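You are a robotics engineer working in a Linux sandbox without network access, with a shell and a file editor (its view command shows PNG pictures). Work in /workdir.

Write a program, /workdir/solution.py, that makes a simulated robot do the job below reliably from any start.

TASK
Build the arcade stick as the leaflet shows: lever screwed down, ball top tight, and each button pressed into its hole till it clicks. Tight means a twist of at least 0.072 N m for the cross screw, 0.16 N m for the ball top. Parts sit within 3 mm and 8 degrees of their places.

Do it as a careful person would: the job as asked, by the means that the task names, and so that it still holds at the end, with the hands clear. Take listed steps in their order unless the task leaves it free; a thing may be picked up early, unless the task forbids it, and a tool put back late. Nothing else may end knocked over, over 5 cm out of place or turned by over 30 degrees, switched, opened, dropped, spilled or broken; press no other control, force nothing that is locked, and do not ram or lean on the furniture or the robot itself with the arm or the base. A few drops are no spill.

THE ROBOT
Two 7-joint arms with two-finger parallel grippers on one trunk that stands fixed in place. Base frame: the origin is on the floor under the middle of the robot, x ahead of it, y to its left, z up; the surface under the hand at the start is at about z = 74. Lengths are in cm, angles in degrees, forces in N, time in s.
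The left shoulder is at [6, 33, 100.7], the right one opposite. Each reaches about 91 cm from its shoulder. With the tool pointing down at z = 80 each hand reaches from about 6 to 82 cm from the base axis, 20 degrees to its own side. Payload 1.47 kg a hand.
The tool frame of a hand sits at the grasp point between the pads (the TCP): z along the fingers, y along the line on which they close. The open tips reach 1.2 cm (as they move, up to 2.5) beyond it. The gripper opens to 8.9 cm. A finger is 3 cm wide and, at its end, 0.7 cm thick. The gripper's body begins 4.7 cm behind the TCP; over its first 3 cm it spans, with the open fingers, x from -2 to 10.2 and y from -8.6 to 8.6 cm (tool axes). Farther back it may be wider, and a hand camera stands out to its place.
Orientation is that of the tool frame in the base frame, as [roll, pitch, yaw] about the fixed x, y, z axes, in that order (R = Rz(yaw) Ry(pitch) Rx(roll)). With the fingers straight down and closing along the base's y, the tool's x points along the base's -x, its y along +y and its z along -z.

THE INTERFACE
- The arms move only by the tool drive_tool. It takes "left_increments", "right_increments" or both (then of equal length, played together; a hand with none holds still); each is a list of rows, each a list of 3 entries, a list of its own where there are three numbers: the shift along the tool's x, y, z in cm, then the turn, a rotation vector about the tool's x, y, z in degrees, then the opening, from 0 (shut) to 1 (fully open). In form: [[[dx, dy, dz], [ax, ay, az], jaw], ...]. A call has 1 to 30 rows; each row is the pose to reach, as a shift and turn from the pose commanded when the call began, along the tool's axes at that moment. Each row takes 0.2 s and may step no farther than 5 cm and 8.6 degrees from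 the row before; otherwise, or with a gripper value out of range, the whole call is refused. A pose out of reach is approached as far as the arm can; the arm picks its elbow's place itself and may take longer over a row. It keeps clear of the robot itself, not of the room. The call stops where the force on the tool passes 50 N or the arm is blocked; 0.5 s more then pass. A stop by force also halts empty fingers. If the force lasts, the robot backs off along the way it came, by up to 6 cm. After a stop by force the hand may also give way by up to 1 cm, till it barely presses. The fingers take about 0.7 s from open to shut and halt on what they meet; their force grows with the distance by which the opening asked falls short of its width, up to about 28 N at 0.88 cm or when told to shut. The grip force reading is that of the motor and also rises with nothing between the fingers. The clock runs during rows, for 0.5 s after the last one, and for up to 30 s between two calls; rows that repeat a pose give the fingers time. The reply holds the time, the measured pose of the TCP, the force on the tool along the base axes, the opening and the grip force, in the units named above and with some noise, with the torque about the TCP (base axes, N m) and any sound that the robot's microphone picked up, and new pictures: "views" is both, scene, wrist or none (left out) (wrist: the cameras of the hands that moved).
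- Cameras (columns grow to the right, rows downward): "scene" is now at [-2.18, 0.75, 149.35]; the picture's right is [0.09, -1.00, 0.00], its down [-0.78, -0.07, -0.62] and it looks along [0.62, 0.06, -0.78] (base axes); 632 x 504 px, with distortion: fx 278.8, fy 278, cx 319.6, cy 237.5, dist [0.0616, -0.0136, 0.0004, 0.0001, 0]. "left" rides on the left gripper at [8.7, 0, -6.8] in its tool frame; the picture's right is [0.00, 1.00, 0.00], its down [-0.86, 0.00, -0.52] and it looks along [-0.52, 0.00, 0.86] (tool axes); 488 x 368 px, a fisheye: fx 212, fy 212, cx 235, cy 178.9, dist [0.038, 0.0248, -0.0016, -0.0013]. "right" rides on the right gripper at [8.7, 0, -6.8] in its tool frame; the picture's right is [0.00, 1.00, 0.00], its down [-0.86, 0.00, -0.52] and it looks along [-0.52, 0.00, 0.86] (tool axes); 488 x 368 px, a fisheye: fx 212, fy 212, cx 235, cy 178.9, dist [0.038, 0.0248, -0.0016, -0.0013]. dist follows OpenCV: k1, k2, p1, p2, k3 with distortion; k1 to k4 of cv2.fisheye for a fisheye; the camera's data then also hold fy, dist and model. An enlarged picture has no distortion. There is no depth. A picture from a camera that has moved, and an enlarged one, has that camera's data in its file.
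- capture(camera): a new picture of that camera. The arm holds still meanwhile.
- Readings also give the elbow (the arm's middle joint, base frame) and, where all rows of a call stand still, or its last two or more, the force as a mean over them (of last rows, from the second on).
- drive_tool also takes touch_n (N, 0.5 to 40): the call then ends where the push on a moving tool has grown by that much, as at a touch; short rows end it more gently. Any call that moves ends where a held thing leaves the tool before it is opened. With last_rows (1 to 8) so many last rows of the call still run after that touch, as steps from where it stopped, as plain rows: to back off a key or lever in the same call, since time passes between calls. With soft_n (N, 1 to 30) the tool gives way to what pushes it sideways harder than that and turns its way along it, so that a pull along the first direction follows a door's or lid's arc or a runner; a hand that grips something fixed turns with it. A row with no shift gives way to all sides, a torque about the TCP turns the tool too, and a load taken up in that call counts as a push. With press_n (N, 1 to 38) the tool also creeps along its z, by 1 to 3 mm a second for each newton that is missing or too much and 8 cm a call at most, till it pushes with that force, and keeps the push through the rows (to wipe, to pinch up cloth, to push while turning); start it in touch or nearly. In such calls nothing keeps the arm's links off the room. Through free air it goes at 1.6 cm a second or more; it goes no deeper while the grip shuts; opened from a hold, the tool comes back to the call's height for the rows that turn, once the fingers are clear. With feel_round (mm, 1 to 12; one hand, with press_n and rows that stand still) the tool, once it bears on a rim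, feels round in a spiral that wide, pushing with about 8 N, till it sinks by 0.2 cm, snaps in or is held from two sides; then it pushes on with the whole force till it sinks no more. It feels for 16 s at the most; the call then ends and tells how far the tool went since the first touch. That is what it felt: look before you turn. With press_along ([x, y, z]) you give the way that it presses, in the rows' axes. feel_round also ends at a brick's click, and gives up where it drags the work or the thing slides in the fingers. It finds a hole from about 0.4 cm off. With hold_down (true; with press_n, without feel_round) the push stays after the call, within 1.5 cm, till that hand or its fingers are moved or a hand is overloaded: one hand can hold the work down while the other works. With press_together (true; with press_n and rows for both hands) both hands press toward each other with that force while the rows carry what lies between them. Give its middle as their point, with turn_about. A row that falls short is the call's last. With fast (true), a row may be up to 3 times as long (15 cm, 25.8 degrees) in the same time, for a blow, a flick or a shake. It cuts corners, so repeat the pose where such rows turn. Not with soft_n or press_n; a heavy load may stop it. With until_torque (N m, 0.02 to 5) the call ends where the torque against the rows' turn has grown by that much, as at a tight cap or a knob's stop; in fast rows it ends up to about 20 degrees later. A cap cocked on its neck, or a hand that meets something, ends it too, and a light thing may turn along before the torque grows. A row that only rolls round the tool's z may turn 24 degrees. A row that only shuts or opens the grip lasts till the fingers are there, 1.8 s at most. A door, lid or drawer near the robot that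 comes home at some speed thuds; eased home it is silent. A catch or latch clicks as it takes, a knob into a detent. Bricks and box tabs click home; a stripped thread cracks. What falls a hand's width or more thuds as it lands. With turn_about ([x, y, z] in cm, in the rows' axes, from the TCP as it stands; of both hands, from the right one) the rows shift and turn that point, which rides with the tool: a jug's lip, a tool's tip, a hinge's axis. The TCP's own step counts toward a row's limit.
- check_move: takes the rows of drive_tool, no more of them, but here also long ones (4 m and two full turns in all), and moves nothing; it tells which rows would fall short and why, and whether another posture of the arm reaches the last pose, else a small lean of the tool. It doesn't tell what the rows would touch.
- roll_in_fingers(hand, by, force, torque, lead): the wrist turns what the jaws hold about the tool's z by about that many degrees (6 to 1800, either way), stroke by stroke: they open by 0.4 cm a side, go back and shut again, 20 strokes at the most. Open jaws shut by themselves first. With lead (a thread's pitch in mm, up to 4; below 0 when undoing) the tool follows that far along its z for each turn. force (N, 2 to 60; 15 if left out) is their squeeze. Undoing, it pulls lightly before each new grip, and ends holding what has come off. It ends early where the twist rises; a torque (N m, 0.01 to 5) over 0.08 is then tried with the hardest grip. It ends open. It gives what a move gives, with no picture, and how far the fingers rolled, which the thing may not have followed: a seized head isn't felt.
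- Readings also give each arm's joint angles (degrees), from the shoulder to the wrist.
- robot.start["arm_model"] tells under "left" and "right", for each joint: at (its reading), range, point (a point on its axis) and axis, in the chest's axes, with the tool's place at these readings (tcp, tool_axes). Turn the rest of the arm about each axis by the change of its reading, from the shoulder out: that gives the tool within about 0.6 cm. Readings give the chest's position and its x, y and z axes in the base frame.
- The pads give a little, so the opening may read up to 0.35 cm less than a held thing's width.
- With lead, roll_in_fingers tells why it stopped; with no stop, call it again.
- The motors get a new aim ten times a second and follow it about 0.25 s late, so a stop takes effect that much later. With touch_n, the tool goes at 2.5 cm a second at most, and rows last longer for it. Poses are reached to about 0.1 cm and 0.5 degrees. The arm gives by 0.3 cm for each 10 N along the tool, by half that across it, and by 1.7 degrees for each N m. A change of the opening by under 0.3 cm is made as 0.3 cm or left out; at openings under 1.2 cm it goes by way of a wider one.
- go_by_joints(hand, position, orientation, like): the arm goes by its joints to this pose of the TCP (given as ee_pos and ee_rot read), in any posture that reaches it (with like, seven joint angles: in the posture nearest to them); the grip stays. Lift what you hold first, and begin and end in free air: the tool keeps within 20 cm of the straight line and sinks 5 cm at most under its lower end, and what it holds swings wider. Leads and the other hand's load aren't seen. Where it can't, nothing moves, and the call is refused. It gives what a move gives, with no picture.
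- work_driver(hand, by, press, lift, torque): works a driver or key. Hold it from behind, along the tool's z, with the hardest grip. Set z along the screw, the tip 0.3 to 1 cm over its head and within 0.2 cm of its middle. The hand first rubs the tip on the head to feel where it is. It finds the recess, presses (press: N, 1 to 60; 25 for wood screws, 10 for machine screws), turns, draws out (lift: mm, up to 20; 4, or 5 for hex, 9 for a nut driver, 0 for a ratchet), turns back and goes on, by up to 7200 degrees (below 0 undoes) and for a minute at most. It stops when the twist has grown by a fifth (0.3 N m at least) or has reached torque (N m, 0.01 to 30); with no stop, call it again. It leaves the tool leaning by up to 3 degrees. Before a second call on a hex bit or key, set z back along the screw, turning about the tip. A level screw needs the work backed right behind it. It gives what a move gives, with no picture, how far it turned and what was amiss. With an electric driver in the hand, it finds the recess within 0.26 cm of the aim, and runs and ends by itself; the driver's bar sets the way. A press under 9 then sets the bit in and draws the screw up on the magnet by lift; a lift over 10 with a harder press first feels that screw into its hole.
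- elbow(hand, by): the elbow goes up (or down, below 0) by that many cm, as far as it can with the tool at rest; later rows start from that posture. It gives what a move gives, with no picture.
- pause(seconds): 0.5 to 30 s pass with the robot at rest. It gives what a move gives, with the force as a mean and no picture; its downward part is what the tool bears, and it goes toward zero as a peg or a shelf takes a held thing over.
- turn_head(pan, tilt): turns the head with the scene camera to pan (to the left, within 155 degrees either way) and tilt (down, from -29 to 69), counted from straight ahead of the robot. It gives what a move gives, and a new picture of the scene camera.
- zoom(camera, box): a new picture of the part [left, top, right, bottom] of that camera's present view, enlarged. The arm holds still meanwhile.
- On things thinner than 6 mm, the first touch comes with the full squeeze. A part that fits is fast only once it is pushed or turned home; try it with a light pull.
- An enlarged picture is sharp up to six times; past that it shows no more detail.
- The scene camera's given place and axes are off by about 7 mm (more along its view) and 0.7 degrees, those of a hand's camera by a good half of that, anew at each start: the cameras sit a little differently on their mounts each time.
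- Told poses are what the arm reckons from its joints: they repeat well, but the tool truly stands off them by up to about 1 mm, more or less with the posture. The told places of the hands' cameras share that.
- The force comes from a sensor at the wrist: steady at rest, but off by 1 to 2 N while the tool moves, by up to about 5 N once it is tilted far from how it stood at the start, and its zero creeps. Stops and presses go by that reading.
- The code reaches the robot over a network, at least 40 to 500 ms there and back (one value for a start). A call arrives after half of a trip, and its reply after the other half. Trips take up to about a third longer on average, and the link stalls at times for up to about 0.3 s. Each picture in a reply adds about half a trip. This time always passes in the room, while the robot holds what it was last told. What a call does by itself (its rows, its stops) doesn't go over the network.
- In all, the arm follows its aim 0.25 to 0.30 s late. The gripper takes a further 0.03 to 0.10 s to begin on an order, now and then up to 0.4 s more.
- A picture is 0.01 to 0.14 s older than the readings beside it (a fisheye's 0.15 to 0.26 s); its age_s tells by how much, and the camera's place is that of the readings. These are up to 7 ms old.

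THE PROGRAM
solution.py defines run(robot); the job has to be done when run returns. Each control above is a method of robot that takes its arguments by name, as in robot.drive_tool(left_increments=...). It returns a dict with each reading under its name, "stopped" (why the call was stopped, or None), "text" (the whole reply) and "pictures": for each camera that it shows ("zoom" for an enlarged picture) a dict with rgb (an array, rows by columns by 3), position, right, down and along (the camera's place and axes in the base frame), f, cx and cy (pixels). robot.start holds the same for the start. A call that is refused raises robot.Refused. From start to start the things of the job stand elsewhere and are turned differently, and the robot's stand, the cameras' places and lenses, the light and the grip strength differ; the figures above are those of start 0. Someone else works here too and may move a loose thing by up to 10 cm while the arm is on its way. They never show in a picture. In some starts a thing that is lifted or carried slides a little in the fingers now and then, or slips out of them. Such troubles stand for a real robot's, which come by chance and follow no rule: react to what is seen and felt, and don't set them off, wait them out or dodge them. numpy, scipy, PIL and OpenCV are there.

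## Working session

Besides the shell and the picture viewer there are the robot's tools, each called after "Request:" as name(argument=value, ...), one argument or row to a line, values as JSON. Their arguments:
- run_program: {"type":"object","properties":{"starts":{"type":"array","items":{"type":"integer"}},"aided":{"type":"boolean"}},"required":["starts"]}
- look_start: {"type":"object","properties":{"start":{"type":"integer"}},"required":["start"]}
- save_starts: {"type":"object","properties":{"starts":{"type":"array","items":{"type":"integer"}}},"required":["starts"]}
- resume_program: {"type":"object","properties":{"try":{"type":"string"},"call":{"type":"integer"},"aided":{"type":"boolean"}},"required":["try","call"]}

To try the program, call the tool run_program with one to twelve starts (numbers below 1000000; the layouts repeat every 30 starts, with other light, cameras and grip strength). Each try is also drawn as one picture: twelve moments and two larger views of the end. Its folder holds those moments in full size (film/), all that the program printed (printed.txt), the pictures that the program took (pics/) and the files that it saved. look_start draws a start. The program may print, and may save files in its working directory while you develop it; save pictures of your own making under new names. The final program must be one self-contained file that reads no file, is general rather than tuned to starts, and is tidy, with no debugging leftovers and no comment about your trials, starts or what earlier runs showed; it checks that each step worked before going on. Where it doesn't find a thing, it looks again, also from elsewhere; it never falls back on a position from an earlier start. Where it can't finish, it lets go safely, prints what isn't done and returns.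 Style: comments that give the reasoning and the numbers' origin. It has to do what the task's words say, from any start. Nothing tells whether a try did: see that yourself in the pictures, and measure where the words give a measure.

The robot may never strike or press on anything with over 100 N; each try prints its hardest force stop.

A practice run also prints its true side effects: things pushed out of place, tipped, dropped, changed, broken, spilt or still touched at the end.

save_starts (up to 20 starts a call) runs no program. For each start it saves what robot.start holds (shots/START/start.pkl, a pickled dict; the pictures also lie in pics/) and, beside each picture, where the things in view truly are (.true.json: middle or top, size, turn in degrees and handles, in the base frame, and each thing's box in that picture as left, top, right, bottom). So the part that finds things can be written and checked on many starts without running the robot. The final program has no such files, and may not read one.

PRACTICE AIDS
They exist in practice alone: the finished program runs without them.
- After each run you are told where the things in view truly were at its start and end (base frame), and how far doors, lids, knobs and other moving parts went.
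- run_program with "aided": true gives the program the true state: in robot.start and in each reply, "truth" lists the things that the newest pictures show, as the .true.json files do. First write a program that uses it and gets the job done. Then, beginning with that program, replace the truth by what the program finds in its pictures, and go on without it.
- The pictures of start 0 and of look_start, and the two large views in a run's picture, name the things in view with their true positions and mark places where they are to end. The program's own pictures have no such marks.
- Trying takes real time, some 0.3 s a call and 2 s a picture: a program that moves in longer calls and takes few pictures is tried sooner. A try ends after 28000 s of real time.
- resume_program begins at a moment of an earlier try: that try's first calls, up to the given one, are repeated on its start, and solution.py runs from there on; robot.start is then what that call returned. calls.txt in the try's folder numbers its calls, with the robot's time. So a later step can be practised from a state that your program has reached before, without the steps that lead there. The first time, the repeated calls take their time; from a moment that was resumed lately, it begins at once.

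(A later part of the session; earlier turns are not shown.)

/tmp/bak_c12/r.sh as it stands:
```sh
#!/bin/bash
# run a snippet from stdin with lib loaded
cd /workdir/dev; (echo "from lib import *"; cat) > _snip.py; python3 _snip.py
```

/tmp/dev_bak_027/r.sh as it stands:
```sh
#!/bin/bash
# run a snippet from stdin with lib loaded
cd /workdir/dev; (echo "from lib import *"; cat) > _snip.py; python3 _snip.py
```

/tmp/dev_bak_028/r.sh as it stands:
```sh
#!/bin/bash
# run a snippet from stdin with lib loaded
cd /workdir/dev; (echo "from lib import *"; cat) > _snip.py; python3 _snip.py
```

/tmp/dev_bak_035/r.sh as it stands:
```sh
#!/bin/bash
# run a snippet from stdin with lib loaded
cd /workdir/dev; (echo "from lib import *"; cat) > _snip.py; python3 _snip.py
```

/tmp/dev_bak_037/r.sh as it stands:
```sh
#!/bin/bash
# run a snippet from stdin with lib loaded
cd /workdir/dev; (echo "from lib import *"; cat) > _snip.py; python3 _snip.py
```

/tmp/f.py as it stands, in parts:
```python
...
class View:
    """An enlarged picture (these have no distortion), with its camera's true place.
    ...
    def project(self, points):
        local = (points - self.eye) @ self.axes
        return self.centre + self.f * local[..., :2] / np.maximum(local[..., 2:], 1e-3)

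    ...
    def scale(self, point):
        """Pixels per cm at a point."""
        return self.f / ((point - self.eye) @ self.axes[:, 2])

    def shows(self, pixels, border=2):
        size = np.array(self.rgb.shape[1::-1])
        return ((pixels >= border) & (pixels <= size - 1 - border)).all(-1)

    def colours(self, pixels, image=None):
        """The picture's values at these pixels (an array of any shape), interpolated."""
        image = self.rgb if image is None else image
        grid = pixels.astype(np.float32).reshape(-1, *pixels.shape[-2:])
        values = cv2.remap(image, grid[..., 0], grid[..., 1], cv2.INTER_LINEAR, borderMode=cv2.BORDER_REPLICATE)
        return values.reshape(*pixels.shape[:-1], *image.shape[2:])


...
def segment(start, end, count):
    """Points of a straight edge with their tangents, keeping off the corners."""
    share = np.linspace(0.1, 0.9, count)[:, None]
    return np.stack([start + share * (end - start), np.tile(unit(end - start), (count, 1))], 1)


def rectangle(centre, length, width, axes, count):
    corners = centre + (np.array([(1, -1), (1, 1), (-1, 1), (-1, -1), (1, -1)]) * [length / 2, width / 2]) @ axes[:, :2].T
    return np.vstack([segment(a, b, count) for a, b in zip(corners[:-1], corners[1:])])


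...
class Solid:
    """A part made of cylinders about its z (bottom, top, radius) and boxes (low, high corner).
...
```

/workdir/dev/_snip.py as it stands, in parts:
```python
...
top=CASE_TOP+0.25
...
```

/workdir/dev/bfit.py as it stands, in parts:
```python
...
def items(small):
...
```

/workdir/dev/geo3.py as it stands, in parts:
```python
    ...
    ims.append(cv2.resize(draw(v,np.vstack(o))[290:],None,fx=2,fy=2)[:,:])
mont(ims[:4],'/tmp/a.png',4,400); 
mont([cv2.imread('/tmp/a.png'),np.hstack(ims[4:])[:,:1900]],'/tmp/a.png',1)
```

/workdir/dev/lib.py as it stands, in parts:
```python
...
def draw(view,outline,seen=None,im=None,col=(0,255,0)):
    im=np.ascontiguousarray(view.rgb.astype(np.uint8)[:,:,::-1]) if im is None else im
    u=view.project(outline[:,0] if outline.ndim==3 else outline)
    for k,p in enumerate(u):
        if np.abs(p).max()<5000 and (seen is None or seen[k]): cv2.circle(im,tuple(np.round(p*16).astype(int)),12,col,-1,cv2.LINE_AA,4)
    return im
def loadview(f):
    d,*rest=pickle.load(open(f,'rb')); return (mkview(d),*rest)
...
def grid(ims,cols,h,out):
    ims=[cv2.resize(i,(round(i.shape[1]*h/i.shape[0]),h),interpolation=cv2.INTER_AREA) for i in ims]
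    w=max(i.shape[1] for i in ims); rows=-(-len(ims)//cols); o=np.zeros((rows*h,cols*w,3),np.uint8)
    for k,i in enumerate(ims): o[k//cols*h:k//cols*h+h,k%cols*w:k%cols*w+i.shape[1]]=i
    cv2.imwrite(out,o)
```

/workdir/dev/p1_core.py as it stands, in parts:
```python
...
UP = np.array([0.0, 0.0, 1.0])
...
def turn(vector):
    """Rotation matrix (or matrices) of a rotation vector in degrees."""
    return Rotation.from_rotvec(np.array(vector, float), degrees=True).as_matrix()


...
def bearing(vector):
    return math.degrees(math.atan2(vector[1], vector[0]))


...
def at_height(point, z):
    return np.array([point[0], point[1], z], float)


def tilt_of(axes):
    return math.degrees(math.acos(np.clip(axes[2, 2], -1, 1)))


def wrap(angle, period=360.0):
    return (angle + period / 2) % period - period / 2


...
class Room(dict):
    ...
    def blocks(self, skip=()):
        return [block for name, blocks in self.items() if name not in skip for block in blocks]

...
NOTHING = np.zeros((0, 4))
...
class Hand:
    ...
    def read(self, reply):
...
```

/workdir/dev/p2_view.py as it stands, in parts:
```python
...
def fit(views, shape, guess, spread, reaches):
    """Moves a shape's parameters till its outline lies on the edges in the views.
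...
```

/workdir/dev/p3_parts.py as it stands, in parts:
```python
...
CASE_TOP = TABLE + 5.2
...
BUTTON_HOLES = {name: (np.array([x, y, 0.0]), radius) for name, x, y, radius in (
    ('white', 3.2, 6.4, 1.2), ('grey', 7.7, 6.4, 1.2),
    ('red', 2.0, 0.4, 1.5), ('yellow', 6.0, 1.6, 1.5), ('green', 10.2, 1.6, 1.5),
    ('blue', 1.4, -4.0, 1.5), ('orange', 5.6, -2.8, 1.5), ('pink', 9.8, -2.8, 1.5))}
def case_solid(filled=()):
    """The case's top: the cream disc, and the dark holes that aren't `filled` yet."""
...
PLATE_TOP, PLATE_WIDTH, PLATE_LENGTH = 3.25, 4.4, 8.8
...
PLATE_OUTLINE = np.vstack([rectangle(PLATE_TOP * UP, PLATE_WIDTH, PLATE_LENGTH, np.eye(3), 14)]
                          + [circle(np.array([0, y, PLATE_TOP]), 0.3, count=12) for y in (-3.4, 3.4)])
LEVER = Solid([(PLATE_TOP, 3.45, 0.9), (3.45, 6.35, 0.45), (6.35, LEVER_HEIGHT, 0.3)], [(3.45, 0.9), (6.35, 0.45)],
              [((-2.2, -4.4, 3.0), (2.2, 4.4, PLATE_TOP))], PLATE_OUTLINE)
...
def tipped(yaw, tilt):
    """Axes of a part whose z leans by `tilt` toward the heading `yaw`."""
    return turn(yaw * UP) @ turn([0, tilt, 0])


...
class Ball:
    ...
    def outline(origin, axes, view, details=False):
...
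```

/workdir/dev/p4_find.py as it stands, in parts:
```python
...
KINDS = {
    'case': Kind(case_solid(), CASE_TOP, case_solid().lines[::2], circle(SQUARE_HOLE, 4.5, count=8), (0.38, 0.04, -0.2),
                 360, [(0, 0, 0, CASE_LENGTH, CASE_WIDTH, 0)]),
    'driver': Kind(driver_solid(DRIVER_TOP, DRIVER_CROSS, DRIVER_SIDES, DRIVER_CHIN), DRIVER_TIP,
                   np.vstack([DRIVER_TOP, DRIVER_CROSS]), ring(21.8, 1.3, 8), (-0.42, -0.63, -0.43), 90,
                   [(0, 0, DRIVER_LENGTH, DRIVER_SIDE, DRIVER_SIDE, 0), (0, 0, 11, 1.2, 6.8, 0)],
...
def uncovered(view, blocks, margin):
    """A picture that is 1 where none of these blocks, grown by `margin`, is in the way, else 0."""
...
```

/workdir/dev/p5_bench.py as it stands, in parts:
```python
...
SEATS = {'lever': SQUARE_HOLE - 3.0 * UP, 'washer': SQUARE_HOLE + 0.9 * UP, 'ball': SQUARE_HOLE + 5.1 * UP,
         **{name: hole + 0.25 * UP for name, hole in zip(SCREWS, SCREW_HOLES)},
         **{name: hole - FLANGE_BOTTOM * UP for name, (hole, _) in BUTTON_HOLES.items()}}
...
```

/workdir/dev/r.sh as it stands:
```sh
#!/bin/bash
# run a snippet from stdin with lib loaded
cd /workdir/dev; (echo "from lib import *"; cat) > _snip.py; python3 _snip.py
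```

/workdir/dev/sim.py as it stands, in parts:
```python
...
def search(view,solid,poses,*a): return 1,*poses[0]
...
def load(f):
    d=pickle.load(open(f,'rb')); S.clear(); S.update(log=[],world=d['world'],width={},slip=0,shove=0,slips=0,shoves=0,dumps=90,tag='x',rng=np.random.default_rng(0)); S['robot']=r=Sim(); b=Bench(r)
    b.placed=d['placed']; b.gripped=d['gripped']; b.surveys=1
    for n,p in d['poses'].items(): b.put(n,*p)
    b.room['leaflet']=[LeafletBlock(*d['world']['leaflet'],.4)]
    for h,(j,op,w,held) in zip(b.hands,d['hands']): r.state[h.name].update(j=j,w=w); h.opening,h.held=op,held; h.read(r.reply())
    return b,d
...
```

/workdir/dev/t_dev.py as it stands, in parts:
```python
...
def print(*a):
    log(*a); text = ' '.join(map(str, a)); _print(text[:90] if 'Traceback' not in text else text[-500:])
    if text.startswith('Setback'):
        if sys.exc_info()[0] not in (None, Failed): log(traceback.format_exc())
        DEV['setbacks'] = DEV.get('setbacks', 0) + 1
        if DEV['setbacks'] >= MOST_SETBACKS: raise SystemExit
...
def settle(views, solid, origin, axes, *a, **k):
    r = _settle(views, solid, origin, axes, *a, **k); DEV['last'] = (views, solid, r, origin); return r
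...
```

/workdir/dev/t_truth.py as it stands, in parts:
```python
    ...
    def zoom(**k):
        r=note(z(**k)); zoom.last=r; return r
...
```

```bash
cd /workdir/runs && for s in 259 260 261 264; do echo == $s; cat 057_start$s/printed.txt | head -20; ls 057_start$s; ls 057_start$s/pics | wc -l; done; head -c 1500 057_start259/calls.txt
```

```text
== 259
Setback: the lever has slipped out of the fingers.
Setback: the lever is nowhere to be seen.
Setback: the lever is nowhere to be seen.
Setback: the lever is nowhere to be seen.
Setback: the lever is nowhere to be seen.
Setback: the lever is nowhere to be seen.
Not done: set the lever in; set the first screw in; set the second screw in; drive the first screw; drive the second screw; put the driver back; put the washer on; screw the ball top on; set the white button in; press the white button home; set the grey button in; press the grey button home; set the red button in; press the red button home; set the yellow button in; press the yellow button home; set the green button in; press the green button home; set the blue button in; press the blue button home; set the orange button in; press the orange button home; set the pink button in; press the pink button home.
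calls.txt
film
film.png
pics
printed.txt
solution.py
616
== 260
Setback: the first screw does not sit in the fingers as it should.
Setback: the first screw is not where it was.
Setback: the fingers did not get hold of the first screw.
Setback: the fingers did not get hold of the first screw.
Setback: the fingers did not get hold of the first screw.
Setback: the fingers did not get hold of the first screw.
Not done: set the first screw in; set the second screw in; drive the first screw; drive the second screw; put the driver back; put the washer on; screw the ball top on; set the white button in; press the white button home; set the grey button in; press the grey button home; set the red button in; press the red button home; set the yellow button in; press the yellow button home; set the green button in; press the green button home; set the blue button in; press the blue button home; set the orange button in; press the orange button home; set the pink button in; press the pink button home.
calls.txt
film
film.png
pics
printed.txt
solution.py
394
== 261
Setback: the second screw has slipped out of the fingers.
Setback: the second screw is nowhere to be seen.
Setback: the second screw is nowhere to be seen.
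Setback: the second screw is nowhere to be seen.
Setback: the second screw is nowhere to be seen.
Setback: the second screw is nowhere to be seen.
Not done: set the second screw in; drive the first screw; drive the second screw; put the driver back; put the washer on; screw the ball top on; set the white button in; press the white button home; set the grey button in; press the grey button home; set the red button in; press the red button home; set the yellow button in; press the yellow button home; set the green button in; press the green button home; set the blue button in; press the blue button home; set the orange button in; press the orange button home; set the pink button in; press the pink button home.
calls.txt
film
film.png
pics
printed.txt
solution.py
490
== 264
Setback: the lever has slipped out of the fingers.
Setback: the lever has slipped out of the fingers.
Setback: the driver is nowhere to be seen.
Setback: the driver is nowhere to be seen.
Setback: the driver is nowhere to be seen.
Setback: the driver is nowhere to be seen.
Not done: set the lever in; set the first screw in; set the second screw in; drive the first screw; drive the second screw; put the driver back; put the washer on; screw the ball top on; set the white button in; press the white button home; set the grey button in; press the grey button home; set the red button in; press the red button home; set the yellow button in; press the yellow button home; set the green button in; press the green button home; set the blue button in; press the blue button home; set the orange button in; press the orange button home; set the pink button in; press the pink button home.
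calls.txt
film
film.png
pics
printed.txt
solution.py
310
1 0.1 s check_move
2 6.7 s drive_tool
3 6.8 s check_move
4 13.2 s drive_tool
5 14.6 s go_by_joints
6 14.7 s zoom
7 14.8 s zoom
8 14.8 s zoom
9 15.0 s check_move
10 16.8 s drive_tool
11 17.8 s pause
12 17.9 s zoom
13 18.0 s check_move
14 21.0 s drive_tool
15 22.0 s pause
16 22.1 s zoom
17 22.2 s check_move
18 25.2 s drive_tool
19 26.2 s pause
20 26.3 s zoom
21 26.4 s check_move
22 29.4 s drive_tool
23 30.4 s pause
24 30.5 s zoom
25 30.6 s check_move
26 34.0 s drive_tool
27 35.0 s go_by_joints
28 35.1 s check_move
29 36.9 s drive_tool
30 37.9 s pause
31 38.0 s zoom
32 38.1 s check_move
33 40.4 s drive_tool
34 41.5 s pause
35 41.5 s zoom
36 41.7 s check_move
37 43.9 s drive_tool
38 44.9 s pause
39 45.0 s zoom
40 45.1 s check_move
41 47.5 s drive_tool
42 48.5 s pause
43 48.6 s zoom
44 51.9 s check_move
45 55.1 s drive_tool
46 55.2 s check_move
47 62.7 s drive_tool
48 63.8 s pause
49 63.8 s zoom
50 64.0 s check_move
51 66.5 s drive_tool
52 67.6 s pause
53 67.7 s zoom
54 67.8 s check_move
55 70.4 s drive_tool
56 71.4 s pause
57 71.6 s zoom
58 71.8 s check_move
59 73.3 s drive_tool
60 74.4 s pause
61 74.5 s zoom
62 74.6 s check_move
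63 78.0 s drive_tool
64 79.0 s pause
65 79.1 s zoom
66 79.2 s check_move
67 82.0 s drive_tool
68 83.0 s pause
69 83.1 s zoom
70 84.8 s check_move
71 90.2 s drive_tool
72 91.9 s go_by_joints
73 92.0 s check_move
74 96.8 s drive_tool
75 97.9 s pause
76 97.9 s zoom
77 98.1 s check_move
78 100.7 s drive_tool
79 101.7 s pause
80 101.8 s zoom
81 101.9 s check_
```

```bash
cd /workdir/runs && ls 057_start259/pics | sed -n '1,400p' | grep png | awk -F_ '{printf "%s ", $1}' ; echo; ls 057_start261/pics | grep png | awk -F_ '{printf "%s ", $1}'; echo; cat 057_start259/pics/$(ls 057_start259/pics | grep json | sed -n 60p)
```

```text
000 000 000 008 009 010 014 019 024 028 036 041 045 050 058 062 067 072 077 081 091 095 1000 1005 1009 100 1013 1017 1021 1026 1030 1034 1038 1042 1046 104 1050 1054 1063 1067 1074 1078 1085 1089 1096 109 1100 1105 1109 1113 1117 1121 1125 1129 1133 1137 113 1142 1147 1148 1149 1153 1157 1161 1165 1169 1173 1177 1181 1185 1191 1195 1199 1203 1207 1211 1215 1219 1223 1230 1234 1238 123 1242 1246 1250 1254 1258 1262 1266 1270 1274 1278 1283 1287 1291 1295 1301 1305 1309 1313 131 1320 1324 1328 1332 1336 1341 135 144 148 153 157 162 167 171 181 182 183 187 192 196 200 205 209 213 217 222 228 233 237 241 245 250 254 258 262 269 274 278 282 287 291 295 300 304 309 313 318 322 326 331 335 339 344 348 352 356 364 368 376 380 384 389 393 397 402 406 410 414 419 423 430 431 432 436 440 444 448 452 456 460 464 469 475 479 483 487 491 495 499 503 508 514 519 523 527 531 535 539 
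000 000 000 008 009 010 015 019 024 029 037 042 047 051 061 066 071 075 080 085 094 099 1003 1007 1011 1015 1021 1025 1029 1033 1037 103 1042 1046 1050 1054 1061 1067 1071 1078 1082 1087 108 1091 1098 1102 1106 1110 1114 1118 1122 1126 1131 1135 113 117 126 134 138 147 151 156 160 165 169 174 188 197 201 213 217 235 239 244 252 263 267 271 273 282 286 288 298 304 313 321 322 323 327 331 335 339 343 348 352 356 360 366 370 375 379 383 387 391 395 400 406 413 417 425 429 433 437 445 449 453 458 462 466 470 475 479 483 488 489 490 494 498 502 506 510 514 518 522 527 533 537 541 545 549 553 557 561 565 572 578 582 590 594 598 602 610 614 618 622 626 631 635 639 643 647 652 653 654 658 662 666 670 674 678 682 686 690 696 701 705 709 713 717 721 725 729 736 743 747 754 758 762 766 774 778 782 786 790 794 798 803 807 811 815 816 817 821 825 829 833 837 842 846 850 854 860 864 868 872 876 880 884 888 892 898 905 909 916 920 924 928 936 940 944 948 952 956 960 964 968 973 977 978 979 983 987 991 995 999 
{"position": [-2.27, -0.4, 149.21], "right": [-0.0514, -0.9987, 0.0], "down": [-0.7944, 0.0409, -0.606], "along": [0.6052, -0.0312, -0.7954], "f": 516.5, "cx": 169.4, "cy": 317.6, "age_s": 0.029}
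```

```bash
cd /workdir/dev && ./r.sh <<'E'
import json
D='/workdir/runs/057_start259/pics/'
def pv(f):
    d=json.load(open(f[:-4]+'.json')); d['rgb']=cv2.imread(f)[:,:,::-1]; return View(d,np.zeros(6))
P=np.array([41.9,20.5,76.3]); ims=[]
for f in sorted(glob.glob(D+'*zoom.png'),key=lambda f:int(os.path.basename(f).split('_')[0])):
    n=int(os.path.basename(f).split('_')[0])
    if n<160 or n>430: continue
    v=pv(f); u=v.project(P)
    if v.shows(u,30):
        s=v.scale(P); r=int(6*s); im=cv2.copyMakeBorder(bgr(v),r,r,r,r,cv2.BORDER_CONSTANT)[int(u[1]):int(u[1])+2*r,int(u[0]):int(u[0])+2*r].copy()
        im=cv2.resize(im,(300,300),interpolation=cv2.INTER_CUBIC); cv2.putText(im,f'{n} {s:.0f}',(5,20),0,.6,(0,0,255),2); ims.append(im)
print(len(ims)); grid(ims[:15],5,300,'/tmp/a.png')
E
```

```text
18
```

View /tmp/a.png

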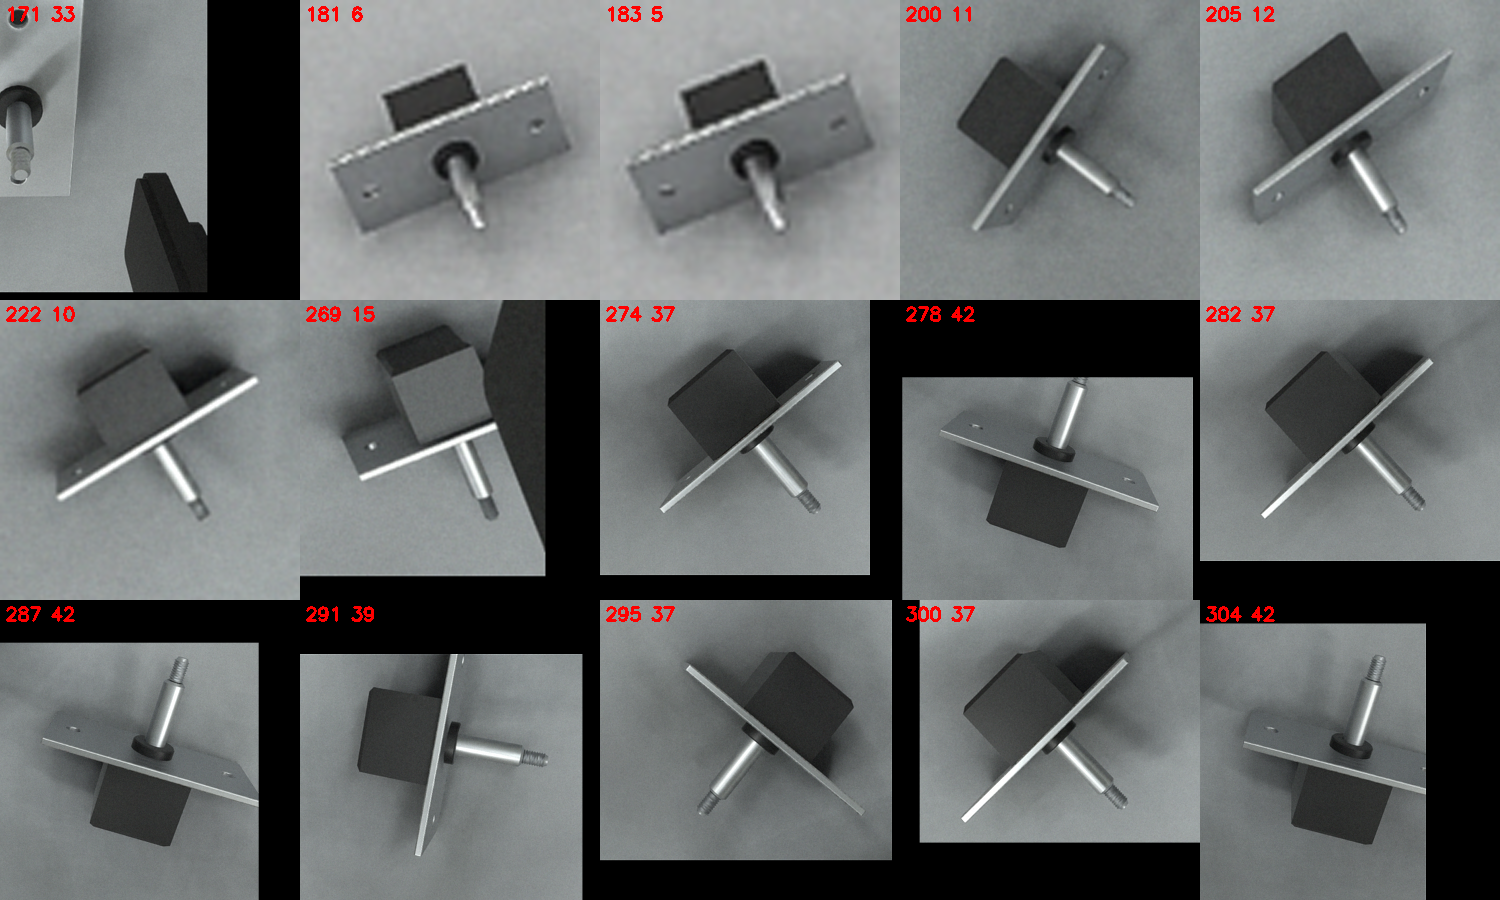

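```bash
cd /workdir/dev && ./r.sh <<'E'
import json
D='/workdir/runs/057_start259/pics/'
def pv(n):
    f=D+f'{n}_zoom.png'; d=json.load(open(f[:-4]+'.json')); d['rgb']=cv2.imread(f)[:,:,::-1]; v=View(d,np.zeros(6)); v.tool=None; v.load=NOTHING; return v
def lever(h,foot=0.0):
    body=np.vstack([rectangle(foot*UP,2*h,2*h,np.eye(3),6)]+[segment(np.array([x,y,foot]),np.array([x,y,3.0]),6) for x in(-h,h) for y in(-h,h)])
    return Solid(LEVER.cylinders,[(3.45,0.9),(6.35,0.45)],LEVER.boxes+[((-h,-h,foot),(h,h,3.0))],np.vstack([PLATE_OUTLINE,body]))
ims=[]
for n in (274,278,282,287,291,295,300,304):
    v=pv(n); poses=[(np.array([41.9,20.5,76.29])-A@(3.7*UP),A) for A in (tipped(y,80) for y in range(0,360,6))]
    s,o,A=search(v,lever(1.6),poses,1.5,0.1)
    o,A,q=settle([v],lever(1.6),o,A,np.diag([.2,.2,.2]),[3*UP,A[:,1]],(.3,.15,.08),3*UP)
    def shape(p,view,details=False): return lever(p[0],p[1]).outline(o+p[2:5],turn(p[5:8])@A,view,details)
    p,q2=fit([v],shape,[1.6,0,0,0,0,0,0,0],[.2,.2,.1,.1,.1,1,1,1],(.15,.1,.06))
    print(n,round(s,2),o,round(bearing(A[:,2])),round(tilt_of(A),1),round(q,2),p,round(q2,2))
    out,seen,_=shape(p,v,True); ims.append(draw(v,out,seen))
grid(ims,4,368,'/tmp/a.png')
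E
```

```text
274 0.5 [45.723 21.732 75.771] -155 80.2 0.58 [ 1.626  0.023  0.002 -0.02   0.001  0.262  0.307 -0.239] 0.63
278 0.28 [44.99  22.107 75.376] -155 79.0 0.53 [ 1.643 -0.049 -0.02  -0.014 -0.114  0.191  0.768 -0.07 ] 0.58
282 0.48 [45.659 21.593 75.725] -155 80.0 0.63 [ 1.614 -0.049  0.008 -0.016 -0.001 -0.151  0.004 -0.135] 0.68
287 0.33 [44.972 22.039 75.418] -155 78.8 0.49 [ 1.637  0.089 -0.011 -0.026 -0.096 -0.502  0.524 -0.139] 0.53
291 0.39 [45.303 21.745 75.741] -155 80.4 0.57 [ 1.611  0.06  -0.005  0.002 -0.006  0.355  0.127 -0.022] 0.56
295 0.41 [45.988 21.568 75.657] -157 79.6 0.42 [ 1.713 -0.054  0.015 -0.052 -0.016  0.438 -0.379 -0.14 ] 0.49
300 0.47 [45.585 21.507 75.623] -155 78.9 0.55 [ 1.627  0.034 -0.013  0.003 -0.052  0.035  0.126 -0.013] 0.6
304 0.31 [40.118 18.457 75.719] 25 80.5 0.28 [ 1.531 -0.014 -0.029  0.023  0.008 -0.018  0.24  -0.218] 0.32
```

View /tmp/a.png

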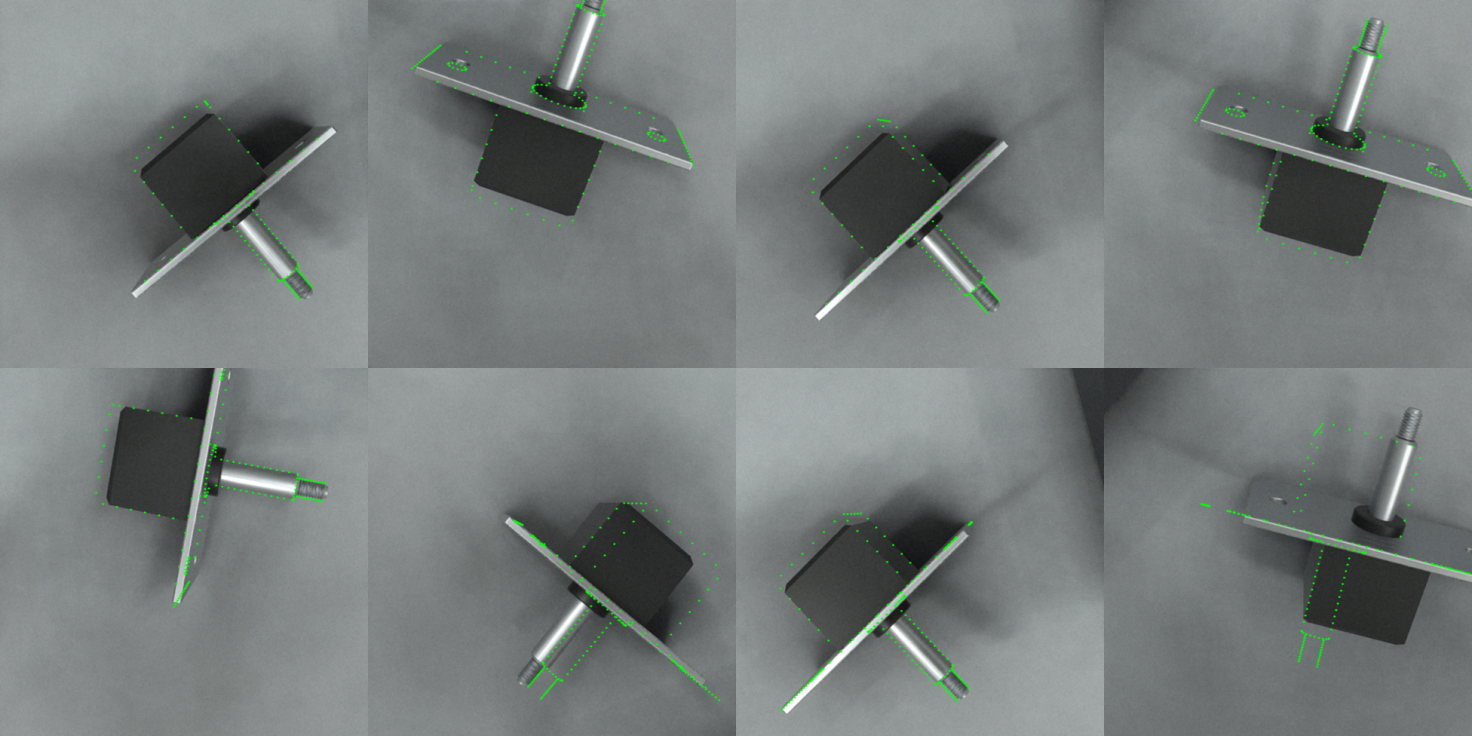

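```bash
cd /workdir/dev && ./r.sh <<'E'
import json,collections
def lever(h=1.62,under=True):
    body=np.vstack([rectangle(0*UP,2*h-.3,2*h-.3,np.eye(3),6)]+[segment(np.array([x,y,0.15]),np.array([x,y,3.0]),6) for x in(-h,h) for y in(-h,h)])
    L=[PLATE_OUTLINE,body]+([rectangle(3.0*UP,PLATE_WIDTH,PLATE_LENGTH,np.eye(3),14)] if under else [])
    return Solid(LEVER.cylinders,[(3.45,0.9),(6.35,0.45)],LEVER.boxes+[((-h,-h,0.15),(h,h,3.0))],np.vstack(L))
R=collections.defaultdict(list)
fs=[f for r in ('040','041','050','054') for f in glob.glob(f'/workdir/runs/{r}_*/v*_lever.pkl')]
print(len(fs))
for f in fs:
    tag=os.path.basename(f).split('_')[1]
    v,o,A,o0,T=loadview(f)
    if 'joystick lever' not in T or tag=='inspect': continue
    t=T['joystick lever']
    for nm,S in (('old',LEVER),('new',lever())):
        if tag=='sight':
            g=0.12; _,o1,A1=search(v,S,[(o+[.3,-.2,0],turn(a*UP)@A) for a in np.arange(-6,7)*2+1],1.0,g)
            o1,A1,q=settle([v],S,o1,A1,np.diag([.15,.15,.05]),[2*UP],(2.5*g,1.2*g,.6*g))
        elif tag=='held':
            along,across,down=v.tool[1].T; g=.08; pt=2.35*UP
            sw=[(o+(A-B)@pt+.2*UP,B) for B in turn(np.outer(np.arange(-21,22,3)+1,across))@A]
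            _,o1,A1=search(v,S,sw,16*g,g,np.array([across/8,UP]))
            o1,A1,q=settle([v],S,o1,A1,[.12*along,.05*across,.08*down],[3*across,.7*along],(2.5*g,1.5*g,g),pt)
        else:
            g=.08; _,o1,_=search(v,S,[(at_height(o,CASE_TOP-3+.125),A)],.275,g,np.array([v.tool[1][:,1]/5,UP]))
            o1,A1,q=settle([v],S,o1,A,np.diag([.05,.05,.15]),[],(2*g,g))
        e=o1+A1@(3.7*UP)-t['centre']
        R[tag,nm].append([q,np.hypot(*e[:2]),e[2],tilt_of(A1),abs(wrap(bearing(A1[:,0])-t['yaw'],180))])
for k,r in sorted(R.items()):
    r=np.array(r); print(k,len(r),'q',np.percentile(r[:,0],[0,10,50]),'xy',np.percentile(r[:,1],[50,90,100]),'z',np.percentile(r[:,2],[0,50,100]),'tilt',np.percentile(r[:,3],[50,90,100]),'yaw',np.percentile(r[:,4],[50,100]))
E
```

```text
127
('held', 'new') 34 q [0.66  0.74  0.792] xy [0.084 0.171 0.217] z [-0.108  0.043  0.249] tilt [0.885 2.198 3.682] yaw [0.299 0.84 ]
('held', 'old') 34 q [0.681 0.724 0.78 ] xy [0.078 0.143 0.205] z [-0.067  0.025  0.22 ] tilt [1.338 2.41  2.744] yaw [0.299 0.845]
('seat', 'new') 34 q [0.634 0.655 0.72 ] xy [0.092 0.145 0.184] z [-0.032  0.085  0.197] tilt [0. 0. 0.] yaw [0.338 1.442]
('seat', 'old') 34 q [0.69  0.694 0.774] xy [0.086 0.142 0.173] z [0.001 0.088 0.198] tilt [0. 0. 0.] yaw [0.338 1.442]
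('sight', 'new') 52 q [0.071 0.696 0.785] xy [0.085 0.172 6.694] z [-0.03   0.023  0.137] tilt [0. 0. 0.] yaw [ 0.19  14.646]
('sight', 'old') 52 q [0.089 0.761 0.829] xy [0.075 0.17  6.721] z [-0.024  0.029  0.15 ] tilt [0. 0. 0.] yaw [ 0.181 16.827]
```

```bash
cd /workdir/dev && python3 - <<'E'
import glob,re,collections,numpy as np
Q=collections.defaultdict(list)
for f in [f for r in ('040','041','050','054') for f in glob.glob(f'/workdir/runs/{r}_*/log.txt')]:
    for l in open(f):
        m=re.search(r'\] +(held|inspect) ((?:first |second )?\w+) .*?#\d+ q (\S+)',l)
        if m:
            n=m[2]; n='screw' if 'screw' in n else 'button' if n in 'white grey red yellow green blue orange pink'.split() else n
            Q[m[1],n].append(float(m[3]))
for k,v in sorted(Q.items()): print(k,len(v),np.percentile(v,[0,2,10,50]).round(2))
E
./r.sh <<'E'
import json
D='/workdir/runs/057_start261/pics/'
def pv(f):
    d=json.load(open(f[:-4]+'.json')); d['rgb']=cv2.imread(f)[:,:,::-1]; return View(d,np.zeros(6))
P=np.array([61.2,-1.7,79.2]); A=turn(-88*UP); ims=[]
x,y=np.meshgrid(np.arange(-16,16,.065),np.arange(10,-10,-.065)); G=P+np.dstack([x,y,0*x])@A.T
for f in sorted(glob.glob(D+'*zoom.png'),key=lambda f:int(os.path.basename(f).split('_')[0])):
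    n=int(os.path.basename(f).split('_')[0])
    if not(40<n<70 or 320<n<400): continue
    v=pv(f); u=v.project(np.array([54.6,6.7,79.2]))
    if v.shows(u,10) and v.eye[2]<140:
        im=np.ascontiguousarray((v.colours(v.project(G))*v.shows(v.project(G))[...,None]).astype(np.uint8)[:,:,::-1]); cv2.putText(im,f'{n} {v.scale(P):.0f}',(5,20),0,.6,(0,0,255),2); ims.append(im)
print(len(ims)); grid(ims[:9],3,308,'/tmp/a.png')
E
```

```text
('held', 'ball') 35 [0.88 0.89 0.93 0.97]
('held', 'button') 226 [0.38 0.76 0.85 0.91]
('held', 'driver') 70 [0.67 0.69 0.79 0.92]
('held', 'lever') 34 [0.71 0.72 0.74 0.78]
('held', 'screw') 201 [0.39 0.45 0.67 0.77]
('held', 'washer') 23 [0.69 0.73 0.83 0.89]
('inspect', 'ball') 56 [0.   0.08 0.85 0.96]
('inspect', 'button') 76 [0.17 0.2  0.23 0.35]
('inspect', 'lever') 7 [0.77 0.78 0.8  0.86]
('inspect', 'screw') 257 [0.   0.1  0.36 0.49]
7
```

View /tmp/a.png

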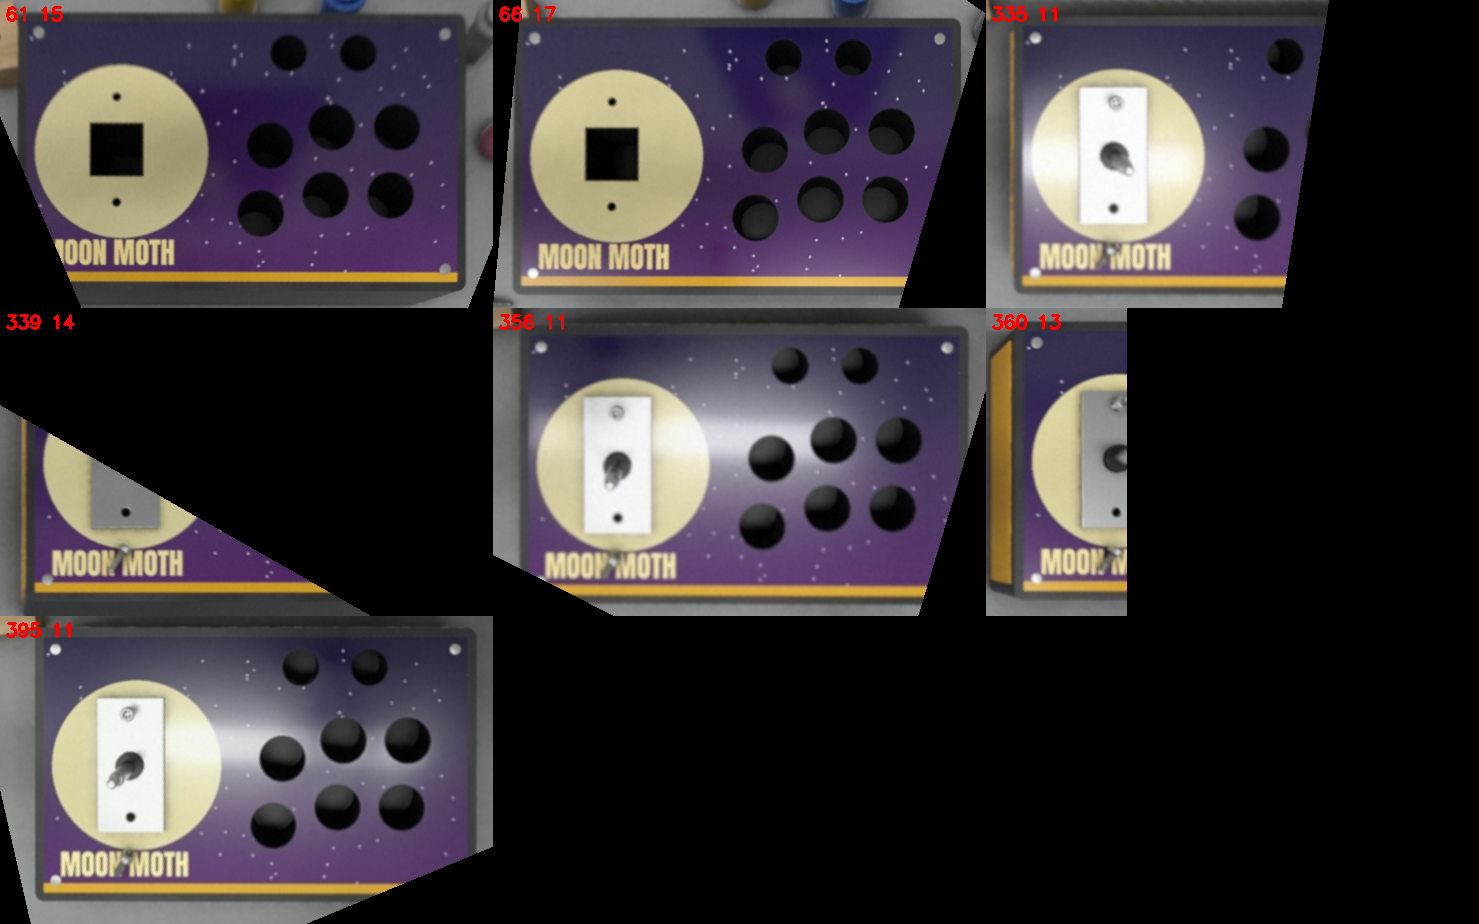

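```bash
cd /workdir/dev && git -C /workdir status 2>/dev/null | head -2; ls /tmp/bak_c12 | head -20; for f in p?_*.py; do cmp $f /tmp/bak_c12/$f; done
cat > /tmp/top.py <<'E'
import json,time
def pv(f):
    d=json.load(open(f[:-4]+'.json')); d['rgb']=cv2.imread(f)[:,:,::-1]; v=View(d,np.zeros(6)); v.tool=None; v.load=NOTHING; return v
def pics(run,a,b):
    fs=sorted(glob.glob(f'/workdir/runs/{run}/pics/*zoom.png'),key=lambda f:int(os.path.basename(f).split('_')[0]))
    vs=[pv(f) for f in fs if a<=int(os.path.basename(f).split('_')[0])<=b]
    return [v for v in vs if abs(v.eye[2]-114)<1]
TOP_GRID=np.dstack([*np.meshgrid(np.arange(-14.2,14.25,0.1),np.arange(-8.7,8.75,0.1)),np.zeros((175,285))])
def top_details(views,origin,axes,solid,blocks):
    out=[]
    for view in views:
        s,place,turned=search(view,solid,[(origin,turn(a*UP)@axes) for a in (-2,-1,0,1,2)],1.5,.15)
        place,turned,share=settle([view],solid,place,turned,np.diag([.15,.15,.15]),[.5*UP],(.3,.15))
        pixels=view.project(place+TOP_GRID@turned.T)
        seen=view.shows(pixels)*view.colours(pixels,uncovered(view,blocks,0.2))
        if share>.5 and seen.mean()>.1:
            light=view.colours(pixels).mean(2)/np.median(view.rgb)
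            seen=seen.astype(np.float32)
            det=light-cv2.GaussianBlur(light*seen,(0,0),8)/(cv2.GaussianBlur(seen,(0,0),8)+1e-6)
            out.append(np.ma.array(det,mask=seen<1))
    return out
E
./r.sh <<'E'
exec(open('/tmp/top.py').read())
P=np.array([61.2,-1.7,79.2]); A=turn(-88*UP)
ref=top_details(pics('057_start261',10,55),P,A,case_solid(),[])
bl=KINDS['lever'].blocks(P+A@SEATS['lever'],A)
ims=[]
R=np.ma.median(ref,0) if 0 else np.ma.median(np.ma.array(ref),0)
def show(x,g=200,o=128): return cv2.cvtColor(np.clip(o+g*np.ma.filled(x,0),0,255).astype(np.uint8),cv2.COLOR_GRAY2BGR)
ims.append(show(R))
for a,b in ((324,420),(491,580),(655,745)):
    now=top_details(pics('057_start261',a,b),P,A,case_solid(['lever']),bl); N=np.ma.median(np.ma.array(now),0)
    print(len(ref),len(now))
    d=np.ma.filled(np.abs(N-R),0).astype(np.float32)
    for hole,r in BUTTON_HOLES.values(): d*=np.linalg.norm(TOP_GRID-hole,axis=2)>r+.2
    s=cv2.GaussianBlur(d,(0,0),3)
    pk=np.argwhere(s==ndimage.maximum_filter(s,25)); pk=sorted(pk,key=lambda p:-s[tuple(p)])[:5]
    print([(TOP_GRID[tuple(p)][:2].round(1).tolist(),round(float(s[tuple(p)]),3)) for p in pk])
    ims+=[show(N),show(s,1000,0)]
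grid(ims,3,300,'/tmp/a.png')
E
```

```text
_f.py
_snip.py
_snip2.py
base.py
bfit.py
blob.sh
cal0.pkl
cam.py
dev.sh
ds.py
ed.py
fake.py
geo1.py
geo2.py
geo3.py
kin.py
lay.py
leaflets.pkl
lib.py
lows.py
4 9
[([-8.0, -6.2], 0.299), ([4.4, -0.9], 0.224), ([-9.4, 5.2], 0.188), ([-6.7, 5.4], 0.188), ([-5.4, -6.5], 0.181)]
4 9
[([-8.1, -6.2], 0.31), ([4.4, -0.9], 0.222), ([-6.7, 5.4], 0.185), ([-8.4, 5.5], 0.185), ([-5.3, -6.5], 0.178)]
4 9
[([-8.1, -6.2], 0.289), ([4.4, -0.9], 0.225), ([-5.4, -6.5], 0.187), ([-6.7, 5.4], 0.186), ([-9.6, 5.1], 0.185)]
```

View /tmp/a.png

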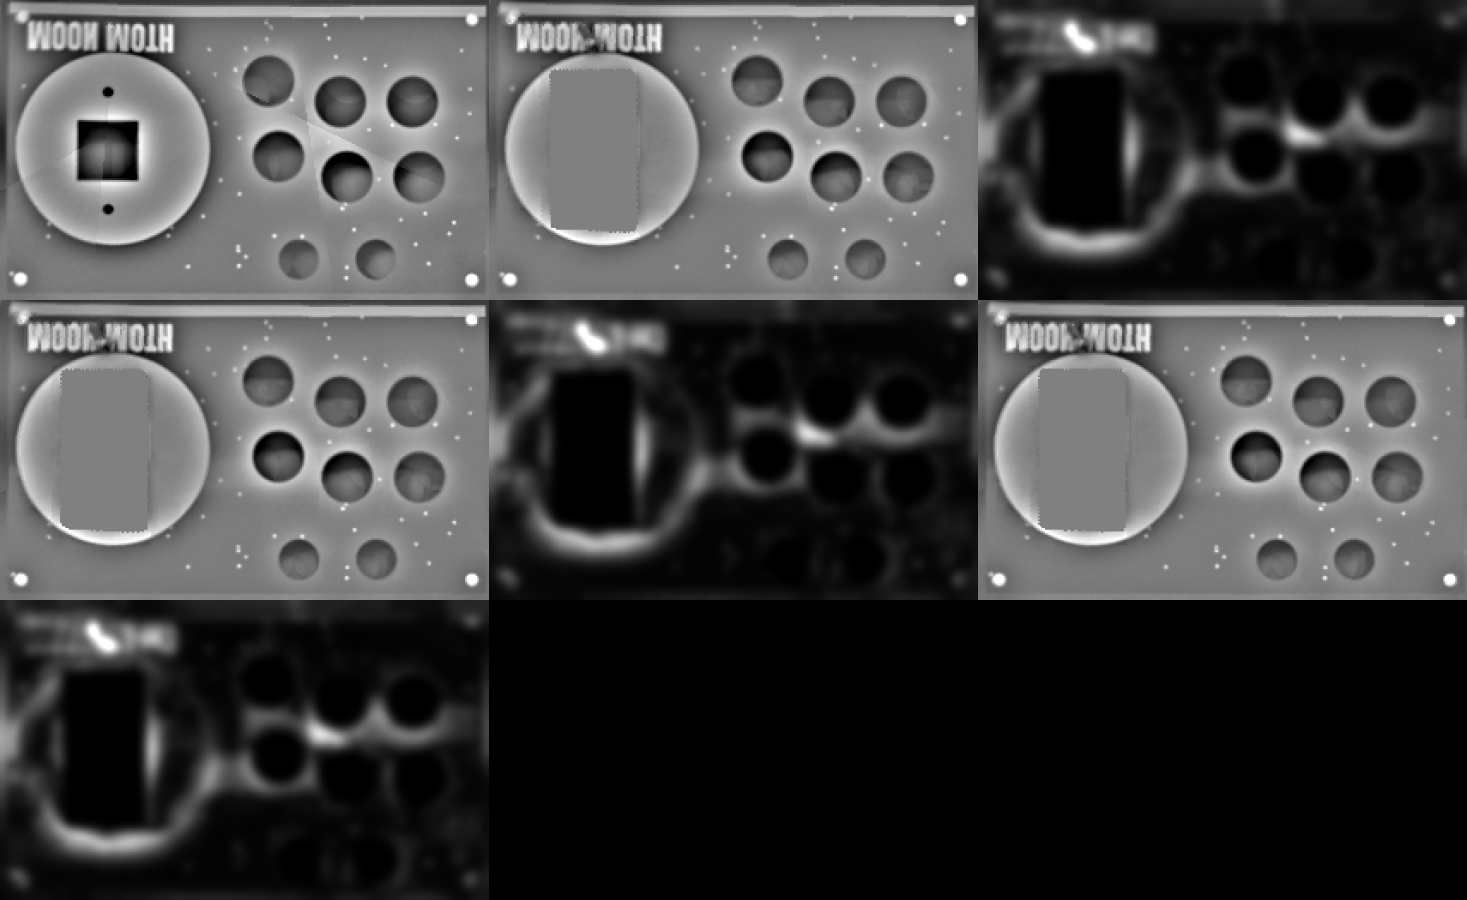

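```bash
cd /workdir/dev && cat >> /tmp/top.py <<'E'
def top_pictures(views,origin,axes,solid,blocks):
    out=[]
    holes=np.all([np.linalg.norm(TOP_GRID-hole,axis=2)>r+.15 for hole,r in BUTTON_HOLES.values()],0)
    for view in views:
        s,place,turned=search(view,solid,[(origin,turn(a*UP)@axes) for a in (-2,-1,0,1,2)],1.5,.15)
        place,turned,share=settle([view],solid,place,turned,np.diag([.15,.15,.15]),[.5*UP],(.3,.15))
        pixels=view.project(place+TOP_GRID@turned.T)
        seen=view.shows(pixels)*view.colours(pixels,uncovered(view,blocks,0.2))*holes
        if share>.5 and seen.mean()>.1:
            out.append((cv2.GaussianBlur(view.colours(pixels)/np.median(view.rgb),(0,0),1),(seen>.99).astype(np.float32)[...,None]))
    return out
def changes(before,after,sig=10):
    res=[]
    for (a,sa),(b,sb) in itertools.product(before,after):
        seen=sa*sb
        def mean(x): return cv2.GaussianBlur(x*seen,(0,0),sig)/(cv2.GaussianBlur(seen,(0,0),sig)[...,None]+1e-6)
        ma,mb=mean(a),mean(b); gain=(mean(a*b)-ma*mb+.01)/(mean(a*a)-ma*ma+.01)
        r=np.linalg.norm((b-mb-gain*(a-ma))*seen,axis=2)
        res.append(np.ma.array(cv2.GaussianBlur(r,(0,0),3),mask=seen[...,0]==0))
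    return np.ma.median(np.ma.array(res),0).filled(0)
def show(x,g=200,o=128): return cv2.cvtColor(np.clip(o+g*np.ma.filled(x,0),0,255).astype(np.uint8),cv2.COLOR_GRAY2BGR)
E
./r.sh <<'E'
exec(open('/tmp/top.py').read())
P=np.array([61.2,-1.7,79.2]); A=turn(-88*UP)
ref=top_pictures(pics('057_start261',10,55),P,A,case_solid(),[])
bl=KINDS['lever'].blocks(P+A@SEATS['lever'],A)
ims=[]
for a,b in ((324,420),(491,580)):
  now=top_pictures(pics('057_start261',a,b),P,A,case_solid(['lever']),bl)
  for sig in (6,10,15):
    t=time.time(); s=changes(ref,now,sig)
    pk=np.argwhere(s==ndimage.maximum_filter(s,25)); pk=sorted(pk,key=lambda p:-s[tuple(p)])[:5]
    print(round(time.time()-t,1),[(TOP_GRID[tuple(p)][:2].round(1).tolist(),round(float(s[tuple(p)]),3)) for p in pk])
    ims+=[show(s,700,0)]
grid(ims,3,300,'/tmp/a.png')
E
```

```text
0.4 [([-7.9, -6.1], 0.373), ([-12.9, -7.7], 0.302), ([-13.3, 0.2], 0.224), ([-5.5, -6.6], 0.214), ([13.3, -7.6], 0.21)]
0.5 [([-8.0, -6.1], 0.437), ([-12.9, -7.8], 0.332), ([13.2, -7.6], 0.244), ([-13.3, 0.2], 0.244), ([2.8, -8.5], 0.243)]
0.7 [([-7.9, -6.1], 0.478), ([-12.9, -7.8], 0.353), ([-1.8, 1.8], 0.301), ([-12.8, 1.7], 0.296), ([4.9, -8.7], 0.281)]
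0.4 [([-7.9, -6.0], 0.382), ([-12.9, -7.7], 0.306), ([-13.3, -0.1], 0.241), ([-5.6, -6.6], 0.213), ([13.3, -7.6], 0.209)]
0.5 [([-7.9, -6.0], 0.439), ([-12.8, -7.7], 0.335), ([-13.3, -0.0], 0.265), ([13.2, -7.6], 0.246), ([2.9, -8.7], 0.245)]
0.8 [([-7.9, -6.1], 0.476), ([-12.8, -7.8], 0.35), ([-1.7, 1.7], 0.304), ([-12.9, 1.8], 0.3), ([3.7, -8.7], 0.29)]
```

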